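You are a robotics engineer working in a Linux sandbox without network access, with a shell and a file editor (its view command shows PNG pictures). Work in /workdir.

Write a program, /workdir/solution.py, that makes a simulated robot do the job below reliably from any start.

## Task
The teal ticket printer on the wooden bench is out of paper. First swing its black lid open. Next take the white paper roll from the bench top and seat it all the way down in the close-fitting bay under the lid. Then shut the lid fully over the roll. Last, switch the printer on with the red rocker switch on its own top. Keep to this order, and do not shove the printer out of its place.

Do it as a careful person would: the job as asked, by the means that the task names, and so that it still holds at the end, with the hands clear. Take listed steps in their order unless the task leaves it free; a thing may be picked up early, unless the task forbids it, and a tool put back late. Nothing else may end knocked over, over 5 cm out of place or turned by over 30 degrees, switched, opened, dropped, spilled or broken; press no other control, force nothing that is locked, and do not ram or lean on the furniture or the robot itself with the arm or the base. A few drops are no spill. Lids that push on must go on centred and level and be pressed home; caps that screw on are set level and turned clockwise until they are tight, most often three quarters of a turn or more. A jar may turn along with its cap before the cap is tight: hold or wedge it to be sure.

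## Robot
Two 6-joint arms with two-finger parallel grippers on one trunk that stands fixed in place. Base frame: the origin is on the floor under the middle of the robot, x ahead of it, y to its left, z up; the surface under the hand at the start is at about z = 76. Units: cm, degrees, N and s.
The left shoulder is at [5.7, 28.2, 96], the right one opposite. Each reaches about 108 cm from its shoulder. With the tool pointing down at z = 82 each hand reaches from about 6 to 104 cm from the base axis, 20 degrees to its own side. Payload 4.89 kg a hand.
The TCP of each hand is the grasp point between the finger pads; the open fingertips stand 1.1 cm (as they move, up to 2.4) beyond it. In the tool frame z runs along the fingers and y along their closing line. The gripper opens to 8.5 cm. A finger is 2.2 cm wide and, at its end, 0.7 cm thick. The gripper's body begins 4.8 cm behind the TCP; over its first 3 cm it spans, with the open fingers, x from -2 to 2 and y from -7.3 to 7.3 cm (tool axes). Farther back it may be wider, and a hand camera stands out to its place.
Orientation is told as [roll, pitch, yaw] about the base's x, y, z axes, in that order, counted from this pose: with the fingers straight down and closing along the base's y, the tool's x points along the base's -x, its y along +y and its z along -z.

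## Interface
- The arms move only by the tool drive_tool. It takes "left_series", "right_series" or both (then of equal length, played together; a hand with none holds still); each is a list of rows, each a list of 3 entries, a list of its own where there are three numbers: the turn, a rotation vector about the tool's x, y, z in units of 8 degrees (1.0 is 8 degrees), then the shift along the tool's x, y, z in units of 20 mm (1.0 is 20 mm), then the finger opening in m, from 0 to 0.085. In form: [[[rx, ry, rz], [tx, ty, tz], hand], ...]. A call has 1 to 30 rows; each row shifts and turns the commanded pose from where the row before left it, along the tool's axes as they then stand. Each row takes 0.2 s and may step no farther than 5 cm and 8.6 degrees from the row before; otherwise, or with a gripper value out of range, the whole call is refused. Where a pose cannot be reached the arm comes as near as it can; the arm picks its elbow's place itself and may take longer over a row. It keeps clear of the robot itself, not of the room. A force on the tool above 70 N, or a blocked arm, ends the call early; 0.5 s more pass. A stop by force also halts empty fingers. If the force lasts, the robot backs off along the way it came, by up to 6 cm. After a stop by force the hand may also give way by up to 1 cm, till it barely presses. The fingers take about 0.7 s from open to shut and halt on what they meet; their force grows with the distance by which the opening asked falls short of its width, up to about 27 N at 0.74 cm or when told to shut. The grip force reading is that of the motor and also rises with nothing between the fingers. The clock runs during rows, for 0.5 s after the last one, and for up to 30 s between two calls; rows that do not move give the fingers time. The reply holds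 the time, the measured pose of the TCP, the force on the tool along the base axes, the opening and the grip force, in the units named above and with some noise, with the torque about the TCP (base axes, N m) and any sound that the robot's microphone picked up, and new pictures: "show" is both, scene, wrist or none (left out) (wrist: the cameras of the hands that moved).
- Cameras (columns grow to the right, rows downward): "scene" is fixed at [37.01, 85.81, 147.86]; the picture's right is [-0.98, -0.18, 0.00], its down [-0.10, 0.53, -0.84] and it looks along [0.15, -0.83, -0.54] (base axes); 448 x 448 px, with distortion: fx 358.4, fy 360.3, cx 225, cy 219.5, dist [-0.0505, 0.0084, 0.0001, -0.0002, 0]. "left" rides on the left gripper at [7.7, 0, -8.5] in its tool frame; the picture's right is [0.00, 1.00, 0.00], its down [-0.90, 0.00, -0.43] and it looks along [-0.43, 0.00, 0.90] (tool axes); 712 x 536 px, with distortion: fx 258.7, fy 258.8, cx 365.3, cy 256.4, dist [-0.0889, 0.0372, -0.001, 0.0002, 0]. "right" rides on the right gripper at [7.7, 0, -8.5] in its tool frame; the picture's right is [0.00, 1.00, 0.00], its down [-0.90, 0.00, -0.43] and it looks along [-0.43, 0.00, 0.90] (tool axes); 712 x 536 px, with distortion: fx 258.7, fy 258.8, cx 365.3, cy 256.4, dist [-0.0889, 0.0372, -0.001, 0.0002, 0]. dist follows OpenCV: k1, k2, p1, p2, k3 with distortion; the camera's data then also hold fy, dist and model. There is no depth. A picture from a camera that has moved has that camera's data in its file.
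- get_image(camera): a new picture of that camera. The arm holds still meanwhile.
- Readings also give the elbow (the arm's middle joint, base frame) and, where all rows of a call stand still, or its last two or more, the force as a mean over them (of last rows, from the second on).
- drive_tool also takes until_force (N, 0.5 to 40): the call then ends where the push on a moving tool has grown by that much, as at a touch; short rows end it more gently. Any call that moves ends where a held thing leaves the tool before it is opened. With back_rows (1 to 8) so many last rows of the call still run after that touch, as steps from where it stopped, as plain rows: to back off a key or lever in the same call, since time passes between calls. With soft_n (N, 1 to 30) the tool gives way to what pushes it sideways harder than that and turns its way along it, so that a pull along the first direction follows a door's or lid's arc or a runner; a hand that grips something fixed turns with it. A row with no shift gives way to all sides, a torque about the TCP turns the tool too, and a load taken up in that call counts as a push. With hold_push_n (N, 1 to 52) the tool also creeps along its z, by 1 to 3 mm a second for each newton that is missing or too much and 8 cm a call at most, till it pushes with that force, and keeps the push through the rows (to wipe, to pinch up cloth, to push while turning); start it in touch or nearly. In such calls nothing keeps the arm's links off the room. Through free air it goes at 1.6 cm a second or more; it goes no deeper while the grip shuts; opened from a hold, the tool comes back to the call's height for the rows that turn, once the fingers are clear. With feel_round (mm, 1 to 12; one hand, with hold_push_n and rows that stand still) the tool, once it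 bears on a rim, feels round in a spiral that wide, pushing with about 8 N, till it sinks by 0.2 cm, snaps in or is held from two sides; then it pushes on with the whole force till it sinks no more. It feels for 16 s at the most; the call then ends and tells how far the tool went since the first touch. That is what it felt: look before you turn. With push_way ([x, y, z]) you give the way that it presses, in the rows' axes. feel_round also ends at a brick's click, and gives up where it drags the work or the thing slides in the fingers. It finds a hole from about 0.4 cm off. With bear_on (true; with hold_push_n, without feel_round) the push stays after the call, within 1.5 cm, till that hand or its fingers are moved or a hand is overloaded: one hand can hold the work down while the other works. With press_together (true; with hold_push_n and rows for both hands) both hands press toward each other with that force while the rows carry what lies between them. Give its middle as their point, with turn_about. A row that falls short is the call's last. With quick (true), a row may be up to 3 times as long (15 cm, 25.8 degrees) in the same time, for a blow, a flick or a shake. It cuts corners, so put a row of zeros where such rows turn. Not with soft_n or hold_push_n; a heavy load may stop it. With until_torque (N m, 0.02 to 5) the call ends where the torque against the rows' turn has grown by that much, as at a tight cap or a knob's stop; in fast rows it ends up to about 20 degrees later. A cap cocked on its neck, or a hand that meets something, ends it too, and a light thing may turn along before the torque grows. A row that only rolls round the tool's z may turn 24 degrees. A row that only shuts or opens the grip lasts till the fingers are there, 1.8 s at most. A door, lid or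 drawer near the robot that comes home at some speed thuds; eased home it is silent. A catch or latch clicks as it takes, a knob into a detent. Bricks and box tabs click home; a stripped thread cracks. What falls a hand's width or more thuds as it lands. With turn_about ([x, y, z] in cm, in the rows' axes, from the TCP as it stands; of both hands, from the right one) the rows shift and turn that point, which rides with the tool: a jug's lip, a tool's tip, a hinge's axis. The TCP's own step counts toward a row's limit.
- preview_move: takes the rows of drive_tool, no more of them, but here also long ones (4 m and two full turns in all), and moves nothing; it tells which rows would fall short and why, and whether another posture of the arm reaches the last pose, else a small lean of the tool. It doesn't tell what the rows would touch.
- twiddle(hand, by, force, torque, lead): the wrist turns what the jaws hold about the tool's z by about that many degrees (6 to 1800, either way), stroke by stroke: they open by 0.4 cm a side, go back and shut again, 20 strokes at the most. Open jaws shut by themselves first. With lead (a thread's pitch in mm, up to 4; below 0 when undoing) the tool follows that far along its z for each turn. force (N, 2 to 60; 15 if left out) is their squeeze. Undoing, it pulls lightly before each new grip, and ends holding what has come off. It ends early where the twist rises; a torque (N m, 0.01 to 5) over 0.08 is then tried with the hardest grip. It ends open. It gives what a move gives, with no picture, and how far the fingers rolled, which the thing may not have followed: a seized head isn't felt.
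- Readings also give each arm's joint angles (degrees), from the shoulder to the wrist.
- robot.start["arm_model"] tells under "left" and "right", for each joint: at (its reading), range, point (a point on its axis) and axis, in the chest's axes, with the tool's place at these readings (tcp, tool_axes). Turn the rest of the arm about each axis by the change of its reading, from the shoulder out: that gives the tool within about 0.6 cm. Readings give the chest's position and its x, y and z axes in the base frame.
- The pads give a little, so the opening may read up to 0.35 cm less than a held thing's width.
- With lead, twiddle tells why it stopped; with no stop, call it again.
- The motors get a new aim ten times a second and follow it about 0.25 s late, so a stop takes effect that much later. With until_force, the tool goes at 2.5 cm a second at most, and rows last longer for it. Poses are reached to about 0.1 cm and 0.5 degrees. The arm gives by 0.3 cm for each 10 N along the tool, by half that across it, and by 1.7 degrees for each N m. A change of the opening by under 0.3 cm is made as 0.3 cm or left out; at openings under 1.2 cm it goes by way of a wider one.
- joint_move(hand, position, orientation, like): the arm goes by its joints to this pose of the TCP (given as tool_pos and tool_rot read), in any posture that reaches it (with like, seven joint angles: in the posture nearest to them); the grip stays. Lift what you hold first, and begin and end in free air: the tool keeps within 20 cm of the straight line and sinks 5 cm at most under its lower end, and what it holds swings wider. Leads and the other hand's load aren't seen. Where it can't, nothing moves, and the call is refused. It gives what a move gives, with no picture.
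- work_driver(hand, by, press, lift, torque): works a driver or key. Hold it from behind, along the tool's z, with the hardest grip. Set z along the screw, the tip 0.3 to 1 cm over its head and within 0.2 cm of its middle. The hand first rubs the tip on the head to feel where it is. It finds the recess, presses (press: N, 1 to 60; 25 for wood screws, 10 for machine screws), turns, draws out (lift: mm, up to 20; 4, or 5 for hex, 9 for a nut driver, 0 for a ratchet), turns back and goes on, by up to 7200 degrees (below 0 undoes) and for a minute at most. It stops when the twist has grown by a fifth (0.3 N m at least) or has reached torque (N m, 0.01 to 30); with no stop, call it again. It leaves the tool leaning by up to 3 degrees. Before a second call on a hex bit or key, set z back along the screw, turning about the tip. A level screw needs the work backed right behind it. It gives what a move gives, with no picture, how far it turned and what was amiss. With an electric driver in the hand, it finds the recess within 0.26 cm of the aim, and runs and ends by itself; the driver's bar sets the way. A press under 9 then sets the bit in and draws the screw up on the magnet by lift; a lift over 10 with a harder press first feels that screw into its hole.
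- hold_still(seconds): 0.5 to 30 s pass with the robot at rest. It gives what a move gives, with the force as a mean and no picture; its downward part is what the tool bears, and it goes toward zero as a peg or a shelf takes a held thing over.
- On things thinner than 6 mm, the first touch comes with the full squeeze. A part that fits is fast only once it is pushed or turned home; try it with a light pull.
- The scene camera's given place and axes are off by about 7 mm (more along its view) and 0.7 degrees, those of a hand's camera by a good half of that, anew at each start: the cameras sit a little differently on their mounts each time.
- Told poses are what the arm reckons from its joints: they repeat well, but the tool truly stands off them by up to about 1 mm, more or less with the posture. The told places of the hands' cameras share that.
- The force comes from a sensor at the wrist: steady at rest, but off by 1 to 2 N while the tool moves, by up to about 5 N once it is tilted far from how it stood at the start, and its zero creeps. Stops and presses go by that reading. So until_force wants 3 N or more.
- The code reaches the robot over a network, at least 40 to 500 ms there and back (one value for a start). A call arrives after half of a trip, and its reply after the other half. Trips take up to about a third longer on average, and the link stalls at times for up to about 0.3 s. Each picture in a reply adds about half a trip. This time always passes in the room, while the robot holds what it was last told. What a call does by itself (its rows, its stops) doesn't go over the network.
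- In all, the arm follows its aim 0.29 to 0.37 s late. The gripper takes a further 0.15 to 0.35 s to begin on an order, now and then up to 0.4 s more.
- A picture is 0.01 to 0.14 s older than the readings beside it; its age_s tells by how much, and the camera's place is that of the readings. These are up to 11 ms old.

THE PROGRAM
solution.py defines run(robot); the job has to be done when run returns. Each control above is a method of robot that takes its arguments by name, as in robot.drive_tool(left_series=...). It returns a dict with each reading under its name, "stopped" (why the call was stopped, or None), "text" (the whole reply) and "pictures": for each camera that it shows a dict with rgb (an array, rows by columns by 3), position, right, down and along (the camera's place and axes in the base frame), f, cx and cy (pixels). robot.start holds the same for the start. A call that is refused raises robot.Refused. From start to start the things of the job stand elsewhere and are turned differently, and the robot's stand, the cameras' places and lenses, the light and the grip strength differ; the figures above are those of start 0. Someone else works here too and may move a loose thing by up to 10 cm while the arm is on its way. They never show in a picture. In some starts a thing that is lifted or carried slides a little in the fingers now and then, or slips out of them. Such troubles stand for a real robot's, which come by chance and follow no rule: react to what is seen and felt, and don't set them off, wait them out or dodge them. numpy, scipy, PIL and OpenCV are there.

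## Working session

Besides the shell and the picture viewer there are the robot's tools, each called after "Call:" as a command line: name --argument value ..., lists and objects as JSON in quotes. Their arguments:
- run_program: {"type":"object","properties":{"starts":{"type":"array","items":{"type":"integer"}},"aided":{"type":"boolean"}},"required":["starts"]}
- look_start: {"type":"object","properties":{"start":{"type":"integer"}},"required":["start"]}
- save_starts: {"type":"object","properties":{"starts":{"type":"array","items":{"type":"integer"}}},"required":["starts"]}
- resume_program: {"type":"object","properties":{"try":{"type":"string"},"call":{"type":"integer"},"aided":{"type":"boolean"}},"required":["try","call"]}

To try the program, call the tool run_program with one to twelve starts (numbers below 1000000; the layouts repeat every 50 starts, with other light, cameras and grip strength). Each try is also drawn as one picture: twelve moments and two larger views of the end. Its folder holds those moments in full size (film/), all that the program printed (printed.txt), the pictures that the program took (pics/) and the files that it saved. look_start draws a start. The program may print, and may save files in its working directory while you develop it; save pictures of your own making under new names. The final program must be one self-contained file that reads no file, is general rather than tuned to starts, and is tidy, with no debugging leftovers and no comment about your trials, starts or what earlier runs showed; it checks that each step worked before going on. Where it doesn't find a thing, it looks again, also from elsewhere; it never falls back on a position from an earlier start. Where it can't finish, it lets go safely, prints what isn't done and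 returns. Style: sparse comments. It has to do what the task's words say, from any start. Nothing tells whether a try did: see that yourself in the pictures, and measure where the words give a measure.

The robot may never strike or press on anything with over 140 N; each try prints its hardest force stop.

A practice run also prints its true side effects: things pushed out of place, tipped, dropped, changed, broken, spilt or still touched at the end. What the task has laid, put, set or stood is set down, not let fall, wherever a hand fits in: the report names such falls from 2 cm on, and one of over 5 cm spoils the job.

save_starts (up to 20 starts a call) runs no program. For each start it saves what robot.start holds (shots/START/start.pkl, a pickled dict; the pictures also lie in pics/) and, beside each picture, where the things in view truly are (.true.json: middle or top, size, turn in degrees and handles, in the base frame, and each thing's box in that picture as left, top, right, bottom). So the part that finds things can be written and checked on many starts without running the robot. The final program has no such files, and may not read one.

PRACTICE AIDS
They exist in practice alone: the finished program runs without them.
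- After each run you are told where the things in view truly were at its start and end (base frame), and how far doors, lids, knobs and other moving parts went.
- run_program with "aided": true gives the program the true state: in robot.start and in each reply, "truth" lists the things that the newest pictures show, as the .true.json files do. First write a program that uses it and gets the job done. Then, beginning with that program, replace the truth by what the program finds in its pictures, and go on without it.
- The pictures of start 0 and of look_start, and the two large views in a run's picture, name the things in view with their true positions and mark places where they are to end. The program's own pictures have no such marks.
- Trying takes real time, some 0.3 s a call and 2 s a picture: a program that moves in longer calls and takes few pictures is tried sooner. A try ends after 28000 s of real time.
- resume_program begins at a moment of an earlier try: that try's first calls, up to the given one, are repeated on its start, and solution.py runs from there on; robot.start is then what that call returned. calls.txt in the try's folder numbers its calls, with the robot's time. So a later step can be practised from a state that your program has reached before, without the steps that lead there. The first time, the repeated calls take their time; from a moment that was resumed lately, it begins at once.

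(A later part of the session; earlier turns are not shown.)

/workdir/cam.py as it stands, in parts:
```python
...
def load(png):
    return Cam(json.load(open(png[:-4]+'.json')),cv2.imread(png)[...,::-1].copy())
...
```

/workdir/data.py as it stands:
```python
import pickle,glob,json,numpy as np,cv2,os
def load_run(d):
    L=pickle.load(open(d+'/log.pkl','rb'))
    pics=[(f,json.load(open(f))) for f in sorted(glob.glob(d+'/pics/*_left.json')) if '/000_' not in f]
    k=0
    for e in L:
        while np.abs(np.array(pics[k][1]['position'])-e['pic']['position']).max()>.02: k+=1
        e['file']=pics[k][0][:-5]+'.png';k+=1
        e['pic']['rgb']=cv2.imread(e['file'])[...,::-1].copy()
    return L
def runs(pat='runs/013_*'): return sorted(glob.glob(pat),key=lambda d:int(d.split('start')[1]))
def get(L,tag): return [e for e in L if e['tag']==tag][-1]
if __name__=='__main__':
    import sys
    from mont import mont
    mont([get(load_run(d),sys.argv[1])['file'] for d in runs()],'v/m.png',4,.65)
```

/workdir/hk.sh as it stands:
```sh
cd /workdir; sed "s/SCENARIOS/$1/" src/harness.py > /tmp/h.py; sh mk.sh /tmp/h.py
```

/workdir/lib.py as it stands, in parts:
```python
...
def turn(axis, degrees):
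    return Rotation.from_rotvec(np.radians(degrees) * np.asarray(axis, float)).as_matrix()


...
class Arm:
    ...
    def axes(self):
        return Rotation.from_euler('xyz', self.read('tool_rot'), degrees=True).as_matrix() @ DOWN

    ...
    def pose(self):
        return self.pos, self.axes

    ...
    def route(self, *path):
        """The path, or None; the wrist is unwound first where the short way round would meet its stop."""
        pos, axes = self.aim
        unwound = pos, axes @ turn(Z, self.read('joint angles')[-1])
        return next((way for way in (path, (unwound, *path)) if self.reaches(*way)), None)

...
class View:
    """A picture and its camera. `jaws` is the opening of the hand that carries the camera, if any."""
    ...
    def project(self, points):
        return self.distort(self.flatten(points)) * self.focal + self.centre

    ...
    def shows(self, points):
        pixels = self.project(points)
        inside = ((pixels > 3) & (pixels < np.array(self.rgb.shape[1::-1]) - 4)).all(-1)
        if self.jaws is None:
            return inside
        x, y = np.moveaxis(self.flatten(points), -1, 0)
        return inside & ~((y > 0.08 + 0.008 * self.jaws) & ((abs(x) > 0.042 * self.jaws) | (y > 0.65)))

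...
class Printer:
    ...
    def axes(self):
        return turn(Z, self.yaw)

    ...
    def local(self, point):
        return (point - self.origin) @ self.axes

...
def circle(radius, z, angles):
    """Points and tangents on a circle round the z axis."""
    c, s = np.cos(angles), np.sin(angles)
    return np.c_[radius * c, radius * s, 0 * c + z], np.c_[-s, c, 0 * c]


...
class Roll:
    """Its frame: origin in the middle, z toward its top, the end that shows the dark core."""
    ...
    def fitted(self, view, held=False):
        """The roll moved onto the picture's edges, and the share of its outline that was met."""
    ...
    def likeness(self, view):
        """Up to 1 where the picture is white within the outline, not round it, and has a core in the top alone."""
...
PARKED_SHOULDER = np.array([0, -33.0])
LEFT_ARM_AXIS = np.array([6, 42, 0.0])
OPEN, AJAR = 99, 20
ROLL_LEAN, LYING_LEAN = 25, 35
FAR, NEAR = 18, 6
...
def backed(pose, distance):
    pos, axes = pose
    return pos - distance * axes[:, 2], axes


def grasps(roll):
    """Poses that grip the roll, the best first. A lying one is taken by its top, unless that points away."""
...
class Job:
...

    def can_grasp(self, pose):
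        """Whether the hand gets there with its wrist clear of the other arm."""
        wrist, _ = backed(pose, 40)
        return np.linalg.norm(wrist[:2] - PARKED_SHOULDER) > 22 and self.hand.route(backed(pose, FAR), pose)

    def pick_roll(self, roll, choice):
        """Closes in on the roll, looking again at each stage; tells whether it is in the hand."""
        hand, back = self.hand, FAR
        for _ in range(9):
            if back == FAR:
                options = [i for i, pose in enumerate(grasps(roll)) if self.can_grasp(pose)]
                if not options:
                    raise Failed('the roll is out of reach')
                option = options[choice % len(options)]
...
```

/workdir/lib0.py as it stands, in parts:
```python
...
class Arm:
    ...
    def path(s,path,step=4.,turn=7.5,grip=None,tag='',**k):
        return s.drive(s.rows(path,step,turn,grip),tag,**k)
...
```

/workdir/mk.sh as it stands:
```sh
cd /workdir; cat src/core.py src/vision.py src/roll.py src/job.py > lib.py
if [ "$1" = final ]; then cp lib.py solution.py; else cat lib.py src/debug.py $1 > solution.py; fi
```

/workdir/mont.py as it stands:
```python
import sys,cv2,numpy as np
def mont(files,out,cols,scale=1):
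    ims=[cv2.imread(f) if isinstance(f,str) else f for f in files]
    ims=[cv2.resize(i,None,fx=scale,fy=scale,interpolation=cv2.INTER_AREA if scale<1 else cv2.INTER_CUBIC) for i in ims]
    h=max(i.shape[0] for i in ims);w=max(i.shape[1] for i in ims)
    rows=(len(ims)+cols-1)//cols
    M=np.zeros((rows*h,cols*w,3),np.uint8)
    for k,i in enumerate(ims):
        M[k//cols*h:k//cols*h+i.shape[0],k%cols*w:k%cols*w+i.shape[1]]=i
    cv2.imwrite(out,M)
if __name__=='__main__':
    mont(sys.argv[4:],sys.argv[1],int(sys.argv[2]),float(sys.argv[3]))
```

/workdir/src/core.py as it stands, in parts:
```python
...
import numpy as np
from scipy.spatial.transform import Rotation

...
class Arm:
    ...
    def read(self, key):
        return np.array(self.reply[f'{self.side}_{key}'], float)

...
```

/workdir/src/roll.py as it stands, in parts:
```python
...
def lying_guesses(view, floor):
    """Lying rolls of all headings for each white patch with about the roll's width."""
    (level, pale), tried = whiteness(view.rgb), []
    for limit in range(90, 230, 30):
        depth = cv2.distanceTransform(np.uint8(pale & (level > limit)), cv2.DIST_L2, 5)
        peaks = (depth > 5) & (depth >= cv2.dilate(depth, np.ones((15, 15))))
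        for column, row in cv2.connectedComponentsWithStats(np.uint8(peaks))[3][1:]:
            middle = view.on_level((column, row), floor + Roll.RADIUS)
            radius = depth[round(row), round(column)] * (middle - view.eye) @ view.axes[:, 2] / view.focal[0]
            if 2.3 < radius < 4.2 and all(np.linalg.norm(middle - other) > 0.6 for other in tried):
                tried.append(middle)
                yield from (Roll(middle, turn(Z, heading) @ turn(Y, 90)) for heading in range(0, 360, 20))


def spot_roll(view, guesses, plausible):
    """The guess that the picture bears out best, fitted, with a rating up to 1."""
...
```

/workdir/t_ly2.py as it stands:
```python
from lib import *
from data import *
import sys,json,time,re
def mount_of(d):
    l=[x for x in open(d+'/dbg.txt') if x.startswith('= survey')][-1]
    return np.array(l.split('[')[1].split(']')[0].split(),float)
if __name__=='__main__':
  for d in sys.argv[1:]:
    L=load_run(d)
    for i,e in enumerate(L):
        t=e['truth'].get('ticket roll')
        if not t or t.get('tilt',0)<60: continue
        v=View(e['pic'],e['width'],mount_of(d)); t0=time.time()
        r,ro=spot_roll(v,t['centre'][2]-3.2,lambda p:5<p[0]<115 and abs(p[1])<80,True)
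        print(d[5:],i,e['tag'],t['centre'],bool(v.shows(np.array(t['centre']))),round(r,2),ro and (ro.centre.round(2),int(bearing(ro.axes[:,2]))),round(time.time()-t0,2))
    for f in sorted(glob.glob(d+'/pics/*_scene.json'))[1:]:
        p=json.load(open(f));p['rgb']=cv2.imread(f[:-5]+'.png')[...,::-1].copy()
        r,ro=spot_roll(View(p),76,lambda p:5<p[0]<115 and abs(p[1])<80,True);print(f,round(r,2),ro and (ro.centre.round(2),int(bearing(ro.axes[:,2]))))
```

```bash
cd /workdir && cp -r src src_bak_025 && cat > t_ly5.py <<'EOF'
import sys, importlib
from t_ly2 import *
from multiprocessing import Pool
import pickle
cv2.setNumThreads(1)
ok=lambda p:5<p[0]<115 and abs(p[1])<80
def do(d):
    L=load_run(d);o=[];seen=set()
    for i,e in enumerate(L):
        t=e['truth'].get('ticket roll')
        if not t or t.get('tilt',0)<60 or t['centre'][2]>80 or e['pos'][2]<90: continue
        key=tuple((e['pos']/2).round())+tuple(np.round(t['centre']))
        if key in seen: continue
        seen.add(key)
        v=View(e['pic'],e['width'],mount_of(d));c=np.array(t['centre']);t0=time.time();r,ro=spot_roll(v,lying_guesses(v,76),ok)
        o.append((round(float(r),2),d[5:]+f'#{i}',bool(v.shows(c+4.7*np.array([X,-X,Y,-Y])).all()),ro is not None and bool(np.linalg.norm(ro.centre-c)<.8),round(time.time()-t0,1)))
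    return o
def st(s):
    S=pickle.load(open(f'shots/{s}/start.pkl','rb'));T={t['name']:t for f in glob.glob(f'shots/{s}/pics/*.true.json') for t in json.load(open(f))['things']};o=[]
    for k in('left','right'):
        v=View(S['pictures'][k],8.5);r,ro=spot_roll(v,lying_guesses(v,76),ok)
        o.append((round(float(r),2),f'{s}{k[0]}',ro and round(float(np.linalg.norm(ro.centre-T['ticket roll']['centre'])))))
    return o
if __name__=='__main__':
    P=Pool(2);O=sum(P.map(do,sorted(glob.glob('runs/02[0-5]_*'))),[])
    F=[o for o in O if o[2]];print(len(F),'>0.9',sum(o[0]>.9 and o[3] for o in F),'>0.8',sum(o[0]>.8 and o[3] for o in F))
    print('full',sorted(F)[:22]);print('false',sorted(o for o in O if not o[3])[::-1][:6]);print(max(o[4] for o in O))
    print(sorted(sum(P.map(st,range(40)),[]))[::-1][:10])
EOF
sh mk.sh; time python t_ly5.py
python - <<'EOF'
import re
s=open('/workdir/src/roll.py').read()
s=s.replace("cv2.distanceTransform(np.uint8(pale & (level > limit)), cv2.DIST_L2, 5)","cv2.distanceTransform(np.uint8(binary_fill_holes(pale & (level > limit))), cv2.DIST_L2, 5)")
open('/workdir/src/roll.py','w').write(s)
s=open('/workdir/src/core.py').read()
s=s.replace("from scipy.spatial","from scipy.ndimage import binary_fill_holes\nfrom scipy.spatial")
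open('/workdir/src/core.py','w').write(s)
EOF
sh mk.sh; time python t_ly5.py
```

```text
53 >0.9 21 >0.8 41
full [(0.36, '024_start103#10', True, False, 0.6), (0.46, '023_start100#11', True, False, 0.5), (0.5, '025_start112#15', True, False, 0.6), (0.52, '023_start100#10', True, False, 0.5), (0.52, '025_start112#10', True, False, 0.9), (0.53, '024_start104#10', True, False, 0.6), (0.62, '025_start112#14', True, False, 0.7), (0.63, '025_start112#11', True, True, 0.8), (0.63, '025_start112#18', True, False, 0.7), (0.64, '025_start112#12', True, False, 0.7), (0.65, '022_start88#11', True, False, 0.4), (0.66, '023_start101#14', True, False, 0.6), (0.82, '022_start87#19', True, True, 1.0), (0.83, '022_start88#20', True, True, 0.7), (0.83, '025_start112#21', True, True, 0.6), (0.84, '022_start87#15', True, True, 0.5), (0.85, '022_start85#13', True, True, 0.6), (0.85, '022_start85#15', True, True, 0.8), (0.85, '023_start89#10', True, True, 0.8), (0.85, '025_start112#19', True, True, 0.4), (0.86, '022_start88#16', True, True, 0.5), (0.86, '025_start112#9', True, True, 0.5)]
false [(0.78, '022_start83#19', False, False, 0.8), (0.66, '023_start101#14', True, False, 0.6), (0.65, '022_start88#11', True, False, 0.4), (0.64, '025_start112#12', True, False, 0.7), (0.63, '025_start112#18', True, False, 0.7), (0.63, '022_start87#21', False, False, 0.7)]
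1.1
[(0.83, '28l', 0), (0.83, '22r', 83), (0.82, '12l', 26), (0.81, '2r', 19), (0.8, '35r', 27), (0.8, '31r', 16), (0.8, '20r', 17), (0.79, '8l', 23), (0.79, '5l', 21), (0.79, '39l', 25)]
53 >0.9 24 >0.8 44
full [(0.46, '023_start100#11', True, False, 0.5), (0.47, '024_start103#10', True, False, 0.6), (0.52, '023_start100#10', True, False, 0.5), (0.52, '025_start112#10', True, False, 0.5), (0.54, '025_start112#15', True, False, 0.5), (0.55, '024_start104#10', True, False, 0.5), (0.57, '025_start112#14', True, False, 0.5), (0.63, '025_start112#18', True, False, 0.5), (0.66, '022_start88#11', True, False, 0.4), (0.82, '022_start87#19', True, True, 0.5), (0.83, '022_start88#20', True, True, 0.4), (0.83, '025_start112#21', True, True, 0.5), (0.84, '022_start87#15', True, True, 0.5), (0.85, '022_start85#13', True, True, 0.5), (0.85, '022_start85#15', True, True, 0.6), (0.85, '023_start89#10', True, True, 0.5), (0.85, '025_start112#19', True, True, 0.3), (0.86, '022_start88#16', True, True, 0.5), (0.86, '025_start112#9', True, True, 0.5), (0.87, '022_start83#16', True, True, 0.5), (0.87, '022_start83#21', True, True, 0.6), (0.87, '022_start85#16', True, True, 0.5)]
false [(0.74, '022_start83#19', False, False, 0.6), (0.66, '022_start88#11', True, False, 0.4), (0.64, '020_start80#14', False, False, 0.5), (0.63, '025_start112#18', True, False, 0.5), (0.63, '022_start87#20', False, False, 0.5), (0.62, '022_start88#21', False, False, 0.6)]
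0.7
[(0.83, '22r', 83), (0.82, '12l', 26), (0.81, '2r', 19), (0.79, '8l', 23), (0.79, '5l', 21), (0.79, '35r', 27), (0.79, '35l', 26), (0.79, '33r', 30), (0.79, '31r', 11), (0.79, '21l', 23)]
real	1m17.541s
user	2m22.555s
sys	0m0.598s

real	0m58.962s
user	1m50.445s
sys	0m0.386s
```

```bash
cd /workdir && cat > t_ly6.py <<'EOF'
from t_ly2 import *
from mont import mont
ims=[]
for d,i in [('023_start100',11),('024_start103',10),('023_start100',10),('025_start112',10),('025_start112',15),('024_start104',10),('025_start112',14),('025_start112',18),('022_start88',11)]:
    d='runs/'+d;e=load_run(d)[i];v=View(e['pic'],e['width'],mount_of(d));c=np.array(e['truth']['ticket roll']['centre'])
    im=np.ascontiguousarray(e['pic']['rgb'][...,::-1]);
    G=list(lying_guesses(v,76))
    near=[g for g in G if np.linalg.norm(g.centre-c)<4]
    for g in near[::18]: cv2.circle(im,tuple(int(x) for x in v.project(g.centre)),2,(0,0,255),-1)
    T=[Roll(c,turn(Z,h)@turn(Y,90)) for h in range(0,360,20)]
    best=max(((g.fitted(v)[1]*np.sqrt(g.fitted(v)[0].likeness(v)),g.likeness(v)) for g in T))
    print(d,i,[round(float(np.linalg.norm(g.centre-c)),1) for g in near[::18]],max([g.likeness(v) for g in near]+[0]),best)
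    x,y=v.project(c).astype(int);im=cv2.copyMakeBorder(im,100,100,100,100,0);ims.append(im[y:y+200,x:x+200])
mont(ims,'v/m.png',5,1.5)
EOF
python t_ly6.py
```

```text
runs/023_start100 11 [2.1, 2.7, 3.5] 0.875 (np.float64(0.9893617021276596), 0)
runs/024_start103 10 [1.9, 2.9] 0.9259259259259259 (np.float64(1.0), np.float64(0.6666666666666666))
runs/023_start100 10 [1.9, 2.3, 3.7] 0.9107142857142857 (np.float64(0.9893617021276596), 0)
runs/025_start112 10 [2.0] 0.7301587301587301 (np.float64(0.8429037580753747), np.float64(0.8392857142857143))
runs/025_start112 15 [2.0, 1.1, 2.6] 0.8230452674897119 (np.float64(0.9574468085106383), 0)
runs/024_start104 10 [1.8, 0.8, 2.8] 0.8395061728395061 (np.float64(0.978494623655914), np.float64(1.0))
runs/025_start112 14 [1.9, 0.7, 2.9] 0.8205128205128205 (np.float64(0.989247311827957), 0)
runs/025_start112 18 [0.4, 1.7] 0.9821428571428571 (np.float64(0.9473684210526315), np.float64(0.875))
runs/022_start88 11 [1.1, 2.8] 0.7777777777777778 (np.float64(0.9574468085106383), np.float64(0.8412698412698412))
```

View /workdir/v/m.png

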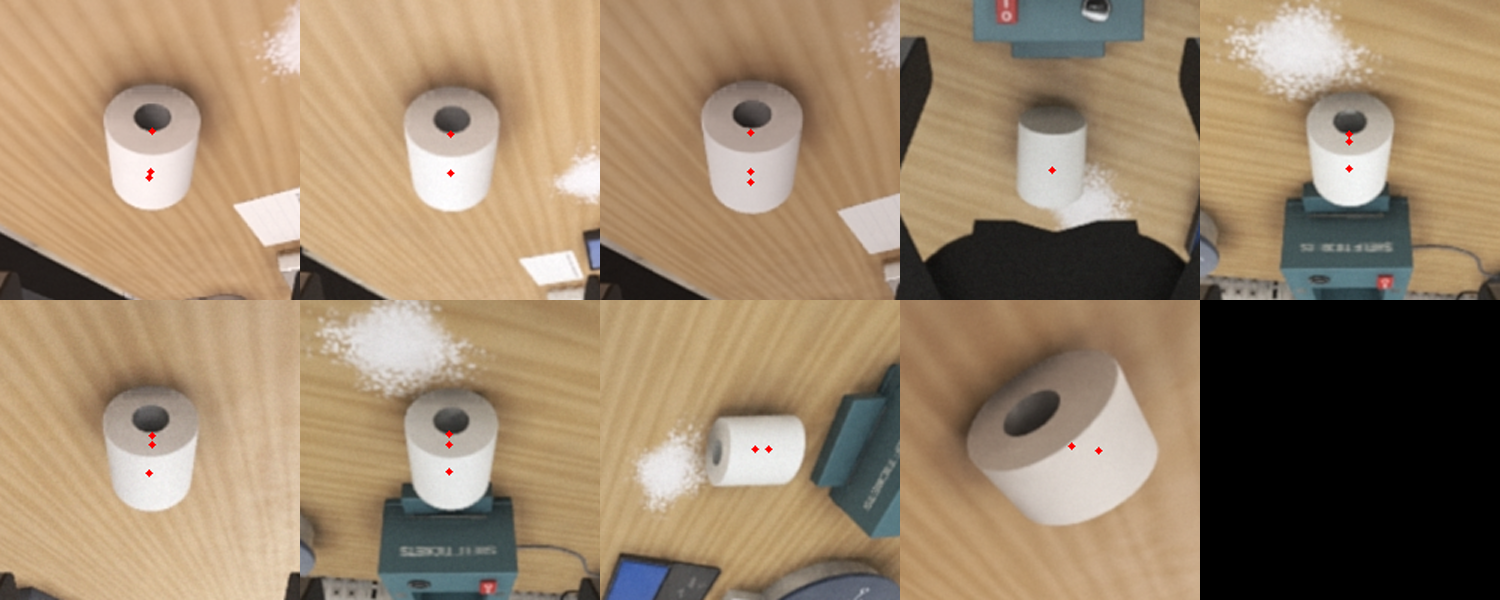

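```bash
cd /workdir && python - <<'EOF'
s=open('/workdir/src/roll.py').read()
old="""                yield from (Roll(middle, turn(Z, heading) @ turn(Y, 90)) for heading in range(0, 360, 20))
"""
new="""                for axes in (turn(Z, heading) @ turn(Y, 90) for heading in range(0, 360, 20)):
                    yield from (Roll(middle + shift * axes[:, 2], axes) for shift in (-2, -1, 0, 1, 2))
"""
assert old in s
open('/workdir/src/roll.py','w').write(s.replace(old,new))
EOF
sh mk.sh; time python t_ly5.py
```

```text
53 >0.9 32 >0.8 52
full [(0.63, '025_start112#18', True, False, 0.9), (0.82, '022_start87#19', True, True, 1.2), (0.83, '022_start88#20', True, True, 0.7), (0.83, '025_start112#10', True, True, 1.1), (0.83, '025_start112#21', True, True, 1.1), (0.84, '022_start87#15', True, True, 1.3), (0.85, '022_start85#13', True, True, 0.8), (0.85, '022_start85#15', True, True, 1.4), (0.85, '025_start112#19', True, True, 1.0), (0.86, '023_start89#10', True, True, 1.1), (0.87, '022_start83#16', True, True, 1.1), (0.87, '022_start85#16', True, True, 1.3), (0.87, '022_start88#16', True, True, 0.8), (0.87, '023_start102#11', True, True, 1.2), (0.88, '023_start89#11', True, True, 1.0), (0.89, '021_start84#8', True, True, 1.2), (0.89, '022_start87#17', True, True, 1.2), (0.89, '022_start87#18', True, True, 1.5), (0.89, '022_start88#19', True, True, 1.2), (0.9, '022_start83#21', True, True, 1.3), (0.9, '023_start102#10', True, True, 2.1), (0.91, '022_start83#14', True, True, 1.2)]
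false [(0.75, '022_start83#19', False, False, 1.3), (0.67, '023_start102#12', False, False, 1.0), (0.64, '020_start80#14', False, False, 0.8), (0.63, '025_start112#18', True, False, 0.9), (0.63, '022_start87#20', False, False, 0.8), (0.62, '022_start88#21', False, False, 1.4)]
2.1
[(0.86, '13r', 76), (0.84, '22r', 83), (0.81, '2r', 19), (0.8, '12l', 26), (0.79, '8l', 23), (0.79, '35r', 27), (0.79, '31r', 11), (0.79, '28l', 0), (0.79, '16l', 14), (0.78, '39l', 25)]
real	2m7.793s
user	3m59.841s
sys	0m0.340s
```

```bash
cd /workdir && python - <<'EOF'
s=open('/workdir/src/job.py').read()
old=s[s.index("    def can_grasp"):s.index("    def pick_roll")]
new='''    def can_grasp(self, pose):
        """Whether the hand gets there with its wrist clear of the other arm and its camera clear of the printer."""
        wrist, _ = backed(pose, 40)
        x, y, z = self.printer.local(pose[0] + pose[1] @ CAMERA)
        if np.linalg.norm(wrist[:2] - PARKED_SHOULDER) < 22 or (-23 < x < 5 and abs(y) < 11 and z < 3):
            return False
        return self.hand.route(backed(pose, FAR), pose) is not None

'''
s=s.replace(old,new).replace("LEFT_ARM_AXIS = np.array([6, 42, 0.0])\n","LEFT_ARM_AXIS = np.array([6, 42, 0.0])\nCAMERA = np.array([7.7, 0, -8.5])\n")
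open('/workdir/src/job.py','w').write(s)
EOF
sh mk.sh; cat > /tmp/chk.py <<'EOF'
import sys; sys.path.insert(0,'/workdir')
from lib import *
import json,glob
for s in range(40):
    T={t['name']:t for f in glob.glob(f'shots/{s}/pics/*.true.json') for t in json.load(open(f))['things']}
    if s==0: print(T.keys(), T['printer lid'])
    r=np.array(T['ticket roll']['centre']); l=np.array(T['printer lid']['centre'])
    g=grasps(Roll(r))[0]; cam=g[0]+g[1]@CAMERA
    print(s,r.round(),l.round(),round(np.linalg.norm((r-l)[:2])),round(np.linalg.norm((cam-l)[:2])),end=' | ')
EOF
python /tmp/chk.py; sh hk.sh drop1,drop2,drop2,drop2
```

```text
dict_keys(['printer lid', 'ticket roll', 'printer switch', 'rubber stamp', 'stock card', 'ink pad']) {'name': 'printer lid', 'centre': [88.8, 19.6, 85.4], 'handles': [[83.7, 18.2, 87.0]], 'moves': 'turns', 'axis': [-0.26, 0.97, 0.0], 'pivot': [94.8, 21.2, 85.4], 'now': -0.0, 'shut_open': [0.0, 100.0], 'box': [292, 350, 366, 399]}
0 [32.  1. 79.] [89. 20. 85.] 60 64 | 1 [30. -3. 79.] [89. 20. 85.] 64 66 | 2 [ 33. -14.  79.] [89. 15. 85.] 63 63 | 3 [ 28. -27.  79.] [89. 25. 85.] 80 76 | 4 [ 30. -12.  79.] [94. 15. 85.] 69 70 | 5 [ 32. -13.  79.] [89. 10. 85.] 62 63 | 6 [41.  2. 79.] [89. 20. 85.] 51 56 | 7 [ 38. -28.  79.] [89. 20. 85.] 70 67 | 8 [ 28. -16.  79.] [89. 15. 85.] 68 67 | 9 [46. -7. 79.] [89. 15. 85.] 48 51 | 10 [ 40. -16.  79.] [89. 20. 85.] 60 60 | 11 [51. -7. 79.] [89. 15. 85.] 43 47 | 12 [27. -6. 79.] [89. 15. 85.] 65 67 | 13 [ 34. -42.  79.] [89. 10. 85.] 75 71 | 14 [ 37. -15.  79.] [89. 15. 85.] 60 60 | 15 [ 41. -36.  79.] [94. 10. 85.] 69 67 | 16 [ 43. -18.  79.] [94. 15. 85.] 60 61 | 17 [29. -2. 79.] [89. 20. 85.] 64 66 | 18 [ 40. -19.  79.] [94. 20. 85.] 66 66 | 19 [38.  3. 79.] [89. 20. 85.] 53 58 | 20 [ 41. -30.  79.]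 [89. 15. 85.] 66 63 | 21 [ 30. -19.  79.] [89. 15. 85.] 68 67 | 22 [28. -8. 79.] [89. 15. 85.] 65 66 | 23 [ 45. -37.  79.] [94. 10. 85.] 67 65 | 24 [ 35. -37.  79.] [94. 15. 85.] 78 75 | 25 [48.  5. 79.] [94. 20. 85.] 48 55 | 26 [43. -8. 79.] [94. 10. 85.] 53 58 | 27 [ 39. -30.  79.] [94. 10. 85.] 67 66 | 28 [ 48. -20.  79.] [94. 20. 85.] 61 61 | 29 [ 40. -22.  79.] [89. 20. 85.] 64 62 | 30 [ 35. -24.  79.] [89. 20. 85.] 69 67 | 31 [45. -9. 79.] [89. 15. 85.] 49 52 | 32 [30. -9. 79.] [89. 15. 85.] 63 65 | 33 [ 28. -25.  79.] [89. 25. 85.] 79 75 | 34 [25. -7. 79.] [89. 20. 85.] 69 70 | 35 [ 32. -33.  79.] [89. 15. 85.] 75 71 | 36 [ 34. -12.  79.] [94. 10. 85.] 63 66 | 37 [ 46. -29.  79.] [94. 15. 85.] 65 63 | 38 [ 37. -25.  79.] [94. 15. 85.] 69 68 | 39 [ 27. -20.  79.] [89. 15. 85.] 71 69 | 
```

Call:
run_program --starts '[162,118,119,120,121,122,123,124]' --aided true

```text
start 162: the program ran to its end; ended at 191 s after 133 calls; force stops 0; side effects: none; picture: runs/026_start162/film.png
truly, at the start (base frame, cm): printer lid middle [88.8, 14.6, 85.4], turned to -0.0 degrees (shut 0.0, open 100.0); ticket roll middle [27.4, -5.8, 79.4], turned -116.0 degrees; printer switch middle [79.0, 16.1, 85.0], turned to 9.0 degrees (shut 9.0, open -9.0); ink pad middle [65.0, -13.0, 76.8], turned -90.0 degrees; stock card middle [52.5, -20.0, 76.0], turned -87.0 degrees; rubber stamp middle [67.0, -24.5, 79.9], turned 0.0 degrees; turntable switch middle [76.9, -13.0, 78.8], turned to 9.0 degrees (shut 9.0, open -9.0)
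truly, at the end (base frame, cm): printer lid middle [88.8, 14.6, 85.4], turned to -0.0 degrees (shut 0.0, open 100.0); ticket roll middle [88.2, 15.1, 80.4], turned -75.0 degrees; printer switch middle [79.1, 16.1, 85.0], turned to -9.0 degrees (shut 9.0, open -9.0); print key middle [80.9, 9.4, 84.9], slid to -0.0 (shut 0.0, open 0.2); ticket printer middle [84.7, 13.5, 80.4], turned -75.0 degrees; ticket printer plug middle [108.8, 13.5, 90.0], turned -90.0 degrees; ticket printer cord middle [102.4, 13.0, 80.9]; data cable middle [90.4, 32.3, 76.5]; turntable switch middle [76.9, -13.0, 78.8], turned to 9.0 degrees (shut 9.0, open -9.0); turntable plate middle [90.0, -13.0, 80.0], turned to -0.0 degrees (shut 0.0, open 360.0); display turntable middle [87.5, -13.0, 77.7], turned -90.0 degrees; ink pad middle [65.0, -13.0, 76.8], turned -90.0 degrees; price checker plug middle [108.8, 41.0, 90.0], turned -90.0 degrees; price checker switch middle [99.2, 45.5, 80.7], turned to 9.0 degrees (shut 9.0, open -9.0)
truly, parts that move: printer lid turns from 0 (shut) to 100 (open) degrees: -0 at the start, -0 to 98.6 on the way, -0 at the end; printer switch turns from 9 (shut) to -9 (open) degrees: 9 at the start, -9 to 9 on the way, -9 at the end; turntable switch turns from 9 (shut) to -9 (open) degrees: 9 at the start, 9 to 9 on the way, 9 at the end; print key slides from 0 (shut) to 2 (open) mm: -0 at the start, -0 to -0 on the way, -0 at the end; turntable plate turns from 0 (shut) to 360 (open) degrees: -0 at the start, -0 to -0 on the way, -0 at the end; price checker switch turns from 9 (shut) to -9 (open) degrees: 9 at the start, 9 to 9 on the way, 9 at the end; left cupboard door turns from 0 (shut) to 100 (open) degrees: 0 at the start, 0 to 0 on the way,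 0 at the end
The roll is seated, the lid shut and the printer on.

start 118: the program ran to its end; ended at 225 s after 155 calls; force stops 0; side effects: none; picture: runs/026_start118/film.png
truly, at the start (base frame, cm): printer lid middle [93.8, 19.6, 85.4], turned to -0.0 degrees (shut 0.0, open 100.0); ticket roll middle [39.9, -18.6, 79.4], turned 4.0 degrees; printer switch middle [84.0, 21.1, 85.0], turned to 9.0 degrees (shut 9.0, open -9.0); stock card middle [57.5, -15.0, 76.0], turned -87.0 degrees
truly, at the end (base frame, cm): printer lid middle [93.7, 19.6, 85.4], turned to -0.0 degrees (shut 0.0, open 100.0); ticket roll middle [92.9, 19.6, 80.6], turned -32.0 degrees; printer switch middle [84.0, 21.1, 85.0], turned to -9.0 degrees (shut 9.0, open -9.0); print key middle [85.8, 14.4, 84.9], slid to -0.0 (shut 0.0, open 0.2); ticket printer middle [89.6, 18.5, 80.4], turned -75.0 degrees; ticket printer plug middle [113.8, 18.5, 90.0], turned -90.0 degrees; ticket printer cord middle [107.4, 18.0, 80.9]; data cable middle [95.4, 37.3, 76.5]; turntable switch middle [81.9, -8.0, 78.8], turned to 9.0 degrees (shut 9.0, open -9.0); turntable plate middle [95.0, -8.0, 80.0], turned to -0.0 degrees (shut 0.0, open 360.0); display turntable middle [92.5, -8.0, 77.7], turned -90.0 degrees; ink pad middle [70.0, -8.0, 76.8], turned -90.0 degrees; price checker plug middle [113.8, 46.0, 90.0], turned -90.0 degrees; price checker switch middle [104.2, 50.5, 80.7], turned to 9.0 degrees (shut 9.0, open -9.0)
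truly, parts that move: printer lid turns from 0 (shut) to 100 (open) degrees: -0 at the start, -0 to 99 on the way, -0 at the end; printer switch turns from 9 (shut) to -9 (open) degrees: 9 at the start, -9 to 9 on the way, -9 at the end; print key slides from 0 (shut) to 2 (open) mm: -0 at the start, -0 to -0 on the way, -0 at the end; turntable switch turns from 9 (shut) to -9 (open) degrees: 9 at the start, 9 to 9 on the way, 9 at the end; turntable plate turns from 0 (shut) to 360 (open) degrees: -0 at the start, -0 to -0 on the way, -0 at the end; price checker switch turns from 9 (shut) to -9 (open) degrees: 9 at the start, 9 to 9 on the way, 9 at the end
The roll is seated, the lid shut and the printer on.

start 119: the program ran to its end; ended at 183 s after 125 calls; force stops 0; side effects: none; picture: runs/026_start119/film.png
truly, at the start (base frame, cm): printer lid middle [88.8, 19.6, 85.4], turned to -0.0 degrees (shut 0.0, open 100.0); ticket roll middle [38.3, 3.2, 79.4], turned -146.0 degrees; printer switch middle [79.0, 21.1, 85.0], turned to 9.0 degrees (shut 9.0, open -9.0); stock card middle [52.5, -15.0, 76.0], turned -87.0 degrees; ink pad middle [65.0, -8.0, 76.8], turned -90.0 degrees; rubber stamp middle [67.0, -19.5, 79.9], turned 0.0 degrees
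truly, at the end (base frame, cm): printer lid middle [88.8, 19.6, 85.4], turned to -0.0 degrees (shut 0.0, open 100.0); ticket roll middle [88.9, 20.1, 80.4], turned 110.0 degrees; printer switch middle [79.1, 21.1, 85.0], turned to -9.0 degrees (shut 9.0, open -9.0); print key middle [80.9, 14.4, 84.9], slid to -0.0 (shut 0.0, open 0.2); ticket printer middle [84.7, 18.5, 80.4], turned -75.0 degrees; ticket printer plug middle [108.8, 18.5, 90.0], turned -90.0 degrees; ticket printer cord middle [102.4, 18.0, 80.9]; data cable middle [90.4, 37.3, 76.5]; turntable switch middle [76.9, -8.0, 78.8], turned to 9.0 degrees (shut 9.0, open -9.0); turntable plate middle [90.0, -8.0, 80.0], turned to -0.0 degrees (shut 0.0, open 360.0); display turntable middle [87.5, -8.0, 77.7], turned -90.0 degrees; ink pad middle [65.0, -8.0, 76.8], turned -90.0 degrees; price checker plug middle [108.8, 46.0, 90.0], turned -90.0 degrees; price checker switch middle [99.2, 50.5, 80.7], turned to 9.0 degrees (shut 9.0, open -9.0)
truly, parts that move: printer lid turns from 0 (shut) to 100 (open) degrees: -0 at the start, -0 to 98.9 on the way, -0 at the end; printer switch turns from 9 (shut) to -9 (open) degrees: 9 at the start, -9 to 9 on the way, -9 at the end; print key slides from 0 (shut) to 2 (open) mm: -0 at the start, -0 to -0 on the way, -0 at the end; turntable switch turns from 9 (shut) to -9 (open) degrees: 9 at the start, 9 to 9 on the way, 9 at the end; turntable plate turns from 0 (shut) to 360 (open) degrees: -0 at the start, -0 to -0 on the way, -0 at the end; price checker switch turns from 9 (shut) to -9 (open) degrees: 9 at the start, 9 to 9 on the way, 9 at the end
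The roll is seated, the lid shut and the printer on.

start 120: the program ran to its end; ended at 464 s after 353 calls; force stops 0; side effects: none; picture: runs/026_start120/film.png
truly, at the start (base frame, cm): printer lid middle [88.8, 14.6, 85.4], turned to -0.0 degrees (shut 0.0, open 100.0); ticket roll middle [40.9, -30.1, 79.4], turned -8.0 degrees; printer switch middle [79.0, 16.1, 85.0], turned to 9.0 degrees (shut 9.0, open -9.0); stock card middle [52.5, -20.0, 76.0], turned -87.0 degrees; rubber stamp middle [67.0, -24.5, 79.9], turned 0.0 degrees
truly, at the end (base frame, cm): printer lid middle [95.8, 16.5, 91.5], turned to 98.9 degrees (shut 0.0, open 100.0); ticket roll middle [82.9, 10.8, 88.3], turned -3.0 degrees; printer roll bay top [88.4, 14.5, 77.2], turned -75.0 degrees; printer switch middle [79.1, 16.1, 85.0], turned to 9.0 degrees (shut 9.0, open -9.0); ticket printer middle [84.7, 13.5, 80.4], turned -75.0 degrees; ticket printer plug middle [108.8, 13.5, 90.0], turned -90.0 degrees; ticket printer cord middle [102.4, 13.0, 80.9]; turntable switch middle [76.9, -13.0, 78.8], turned to 9.0 degrees (shut 9.0, open -9.0); turntable plate middle [90.0, -13.0, 80.0], turned to -0.0 degrees (shut 0.0, open 360.0); data cable middle [90.5, 32.3, 76.5]; display turntable middle [87.5, -13.0, 77.7], turned -90.0 degrees
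truly, parts that move: printer lid turns from 0 (shut) to 100 (open) degrees: -0 at the start, -0 to 98.9 on the way, 98.9 at the end; printer switch turns from 9 (shut) to -9 (open) degrees: 9 at the start, 9 to 9 on the way, 9 at the end; print key slides from 0 (shut) to 2 (open) mm: -0 at the start, -0 to 1.5 on the way, 0.2 at the end; turntable switch turns from 9 (shut) to -9 (open) degrees: 9 at the start, 9 to 9 on the way, 9 at the end; turntable plate turns from 0 (shut) to 360 (open) degrees: -0 at the start, -0 to -0 on the way, -0 at the end; price checker switch turns from 9 (shut) to -9 (open) degrees: 9 at the start, 9 to 9 on the way, 9 at the end
Stopped: the roll could not be seated. Not done: seat the roll, shut the lid, switch the printer on.

start 121: the program ran to its end; ended at 235 s after 153 calls; force stops 0; side effects: none; picture: runs/026_start121/film.png
truly, at the start (base frame, cm): printer lid middle [88.8, 14.6, 85.4], turned to -0.0 degrees (shut 0.0, open 100.0); ticket roll middle [29.9, -18.6, 79.4], turned 119.0 degrees; printer switch middle [79.0, 16.1, 85.0], turned to 9.0 degrees (shut 9.0, open -9.0); ink pad middle [65.0, -13.0, 76.8], turned -90.0 degrees; stock card middle [52.5, -20.0, 76.0], turned -87.0 degrees; rubber stamp middle [67.0, -24.5, 79.9], turned 0.0 degrees; turntable switch middle [76.9, -13.0, 78.8], turned to 9.0 degrees (shut 9.0, open -9.0); print key middle [80.9, 9.4, 84.9], slid to -0.0 (shut 0.0, open 0.2)
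truly, at the end (base frame, cm): printer lid middle [88.9, 14.8, 85.4], turned to -0.0 degrees (shut 0.0, open 100.0); ticket roll middle [88.2, 14.4, 80.6], turned 98.0 degrees; printer switch middle [79.1, 16.2, 85.0], turned to -9.0 degrees (shut 9.0, open -9.0); print key middle [81.0, 9.4, 84.9], slid to -0.0 (shut 0.0, open 0.2); ticket printer middle [84.7, 13.6, 80.4], turned -74.0 degrees; ticket printer plug middle [108.8, 13.5, 90.0], turned -90.0 degrees; ticket printer cord middle [102.5, 13.2, 80.8]; data cable middle [90.4, 32.4, 76.5]; turntable switch middle [76.9, -13.0, 78.8], turned to 9.0 degrees (shut 9.0, open -9.0); turntable plate middle [90.0, -13.0, 80.0], turned to -0.0 degrees (shut 0.0, open 360.0); display turntable middle [87.5, -13.0, 77.7], turned -90.0 degrees; ink pad middle [65.0, -13.0, 76.8], turned -90.0 degrees; price checker plug middle [108.8, 41.0, 90.0], turned -90.0 degrees; price checker switch middle [99.2, 45.5, 80.7], turned to 9.0 degrees (shut 9.0, open -9.0)
truly, parts that move: printer lid turns from 0 (shut) to 100 (open) degrees: -0 at the start, -0 to 100 on the way, -0 at the end; printer switch turns from 9 (shut) to -9 (open) degrees: 9 at the start, -9 to 9 on the way, -9 at the end; turntable switch turns from 9 (shut) to -9 (open) degrees: 9 at the start, 9 to 9 on the way, 9 at the end; print key slides from 0 (shut) to 2 (open) mm: -0 at the start, -0 to -0 on the way, -0 at the end; turntable plate turns from 0 (shut) to 360 (open) degrees: -0 at the start, -0 to -0 on the way, -0 at the end; price checker switch turns from 9 (shut) to -9 (open) degrees: 9 at the start, 9 to 9 on the way, 9 at the end; left cupboard door turns from 0 (shut) to 100 (open) degrees: 0 at the start, 0 to 0 on the way, 0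 at the end
The roll is seated, the lid shut and the printer on.

start 122: the program ran to its end; ended at 225 s after 158 calls; force stops 0; side effects: none; picture: runs/026_start122/film.png
truly, at the start (base frame, cm): printer lid middle [88.8, 14.6, 85.4], turned to -0.0 degrees (shut 0.0, open 100.0); ticket roll middle [27.9, -7.9, 79.4], turned -174.0 degrees; printer switch middle [79.0, 16.1, 85.0], turned to 9.0 degrees (shut 9.0, open -9.0); stock card middle [52.5, -20.0, 76.0], turned -87.0 degrees; ink pad middle [65.0, -13.0, 76.8], turned -90.0 degrees; rubber stamp middle [67.0, -24.5, 79.9], turned 0.0 degrees; turntable switch middle [76.9, -13.0, 78.8], turned to 9.0 degrees (shut 9.0, open -9.0)
truly, at the end (base frame, cm): printer lid middle [88.8, 14.7, 85.4], turned to -0.0 degrees (shut 0.0, open 100.0); ticket roll middle [88.1, 14.4, 80.6], turned 131.0 degrees; printer switch middle [79.1, 16.1, 85.0], turned to -9.0 degrees (shut 9.0, open -9.0); print key middle [80.9, 9.4, 84.9], slid to -0.0 (shut 0.0, open 0.2); ticket printer middle [84.7, 13.5, 80.4], turned -75.0 degrees; ticket printer plug middle [108.8, 13.5, 90.0], turned -90.0 degrees; ticket printer cord middle [102.5, 13.0, 80.8]; data cable middle [90.4, 32.3, 76.5]; turntable switch middle [76.9, -13.0, 78.8], turned to 9.0 degrees (shut 9.0, open -9.0); turntable plate middle [90.0, -13.0, 80.0], turned to -0.0 degrees (shut 0.0, open 360.0); display turntable middle [87.5, -13.0, 77.7], turned -90.0 degrees; ink pad middle [65.0, -13.0, 76.8], turned -90.0 degrees; price checker plug middle [108.8, 41.0, 90.0], turned -90.0 degrees; price checker switch middle [99.2, 45.5, 80.7], turned to 9.0 degrees (shut 9.0, open -9.0)
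truly, parts that move: printer lid turns from 0 (shut) to 100 (open) degrees: -0 at the start, -0 to 100 on the way, -0 at the end; printer switch turns from 9 (shut) to -9 (open) degrees: 9 at the start, -9 to 9 on the way, -9 at the end; turntable switch turns from 9 (shut) to -9 (open) degrees: 9 at the start, 9 to 9 on the way, 9 at the end; print key slides from 0 (shut) to 2 (open) mm: -0 at the start, -0 to -0 on the way, -0 at the end; turntable plate turns from 0 (shut) to 360 (open) degrees: -0 at the start, -0 to -0 on the way, -0 at the end; price checker switch turns from 9 (shut) to -9 (open) degrees: 9 at the start, 9 to 9 on the way, 9 at the end; left cupboard door turns from 0 (shut) to 100 (open) degrees: 0 at the start, 0 to 0 on the way, 0 at the end
The roll is seated, the lid shut and the printer on.

start 123: the program ran to its end; ended at 226 s after 168 calls; force stops 0; side effects: none; picture: runs/026_start123/film.png
truly, at the start (base frame, cm): printer lid middle [93.8, 9.6, 85.4], turned to -0.0 degrees (shut 0.0, open 100.0); ticket roll middle [45.4, -37.4, 79.4], turned -57.0 degrees; printer switch middle [84.0, 11.1, 85.0], turned to 9.0 degrees (shut 9.0, open -9.0); stock card middle [57.5, -25.0, 76.0], turned -87.0 degrees; ink pad middle [70.0, -18.0, 76.8], turned -90.0 degrees; rubber stamp middle [72.0, -29.5, 79.9], turned 0.0 degrees; turntable switch middle [81.9, -18.0, 78.8], turned to 9.0 degrees (shut 9.0, open -9.0)
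truly, at the end (base frame, cm): printer lid middle [93.9, 9.6, 85.4], turned to -0.0 degrees (shut 0.0, open 100.0); ticket roll middle [93.2, 9.4, 80.6], turned -108.0 degrees; printer switch middle [84.2, 11.1, 85.0], turned to -9.0 degrees (shut 9.0, open -9.0); print key middle [85.9, 4.4, 84.9], slid to -0.0 (shut 0.0, open 0.2); ticket printer middle [89.7, 8.5, 80.4], turned -75.0 degrees; ticket printer plug middle [113.8, 8.5, 90.0], turned -90.0 degrees; ticket printer cord middle [107.5, 7.9, 80.8]; data cable middle [95.5, 27.3, 76.5]; turntable switch middle [81.9, -18.0, 78.8], turned to 9.0 degrees (shut 9.0, open -9.0); turntable plate middle [95.0, -18.0, 80.0], turned to -0.0 degrees (shut 0.0, open 360.0); display turntable middle [92.5, -18.0, 77.7], turned -90.0 degrees; ink pad middle [70.0, -18.0, 76.8], turned -90.0 degrees; price checker plug middle [113.8, 36.0, 90.0], turned -90.0 degrees; price checker switch middle [104.2, 40.5, 80.7], turned to 9.0 degrees (shut 9.0, open -9.0)
truly, parts that move: printer lid turns from 0 (shut) to 100 (open) degrees: -0 at the start, -0 to 100 on the way, -0 at the end; printer switch turns from 9 (shut) to -9 (open) degrees: 9 at the start, -9 to 9 on the way, -9 at the end; turntable switch turns from 9 (shut) to -9 (open) degrees: 9 at the start, 9 to 9 on the way, 9 at the end; print key slides from 0 (shut) to 2 (open) mm: -0 at the start, -0 to -0 on the way, -0 at the end; turntable plate turns from 0 (shut) to 360 (open) degrees: -0 at the start, -0 to -0 on the way, -0 at the end; price checker switch turns from 9 (shut) to -9 (open) degrees: 9 at the start, 9 to 9 on the way, 9 at the end
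The roll is seated, the lid shut and the printer on.

start 124: the program ran to its end; ended at 157 s after 102 calls; force stops 0; side effects: none; picture: runs/026_start124/film.png
truly, at the start (base frame, cm): printer lid middle [93.8, 14.6, 85.4], turned to -0.0 degrees (shut 0.0, open 100.0); ticket roll middle [34.7, -36.9, 79.4], turned -95.0 degrees; printer switch middle [84.0, 16.1, 85.0], turned to 9.0 degrees (shut 9.0, open -9.0); print key middle [85.9, 9.4, 84.9], slid to -0.0 (shut 0.0, open 0.2)
truly, at the end (base frame, cm): printer lid middle [100.7, 16.5, 91.5], turned to 98.1 degrees (shut 0.0, open 100.0); ticket roll middle [69.1, 8.8, 79.4], turned -44.0 degrees; printer roll bay top [93.4, 14.5, 77.2], turned -75.0 degrees; printer switch middle [84.0, 16.1, 85.0], turned to 9.0 degrees (shut 9.0, open -9.0)
truly, parts that move: printer lid turns from 0 (shut) to 100 (open) degrees: -0 at the start, -0 to 98.5 on the way, 98.1 at the end; printer switch turns from 9 (shut) to -9 (open) degrees: 9 at the start, 9 to 9 on the way, 9 at the end; print key slides from 0 (shut) to 2 (open) mm: -0 at the start, -0 to -0 on the way, -0 at the end; turntable switch turns from 9 (shut) to -9 (open) degrees: 9 at the start, 9 to 9 on the way, 9 at the end; turntable plate turns from 0 (shut) to 360 (open) degrees: -0 at the start, -0 to -0 on the way, -0 at the end; price checker switch turns from 9 (shut) to -9 (open) degrees: 9 at the start, 9 to 9 on the way, 9 at the end
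Stopped: the roll was not found. Not done: seat the roll, shut the lid, switch the printer on.
```

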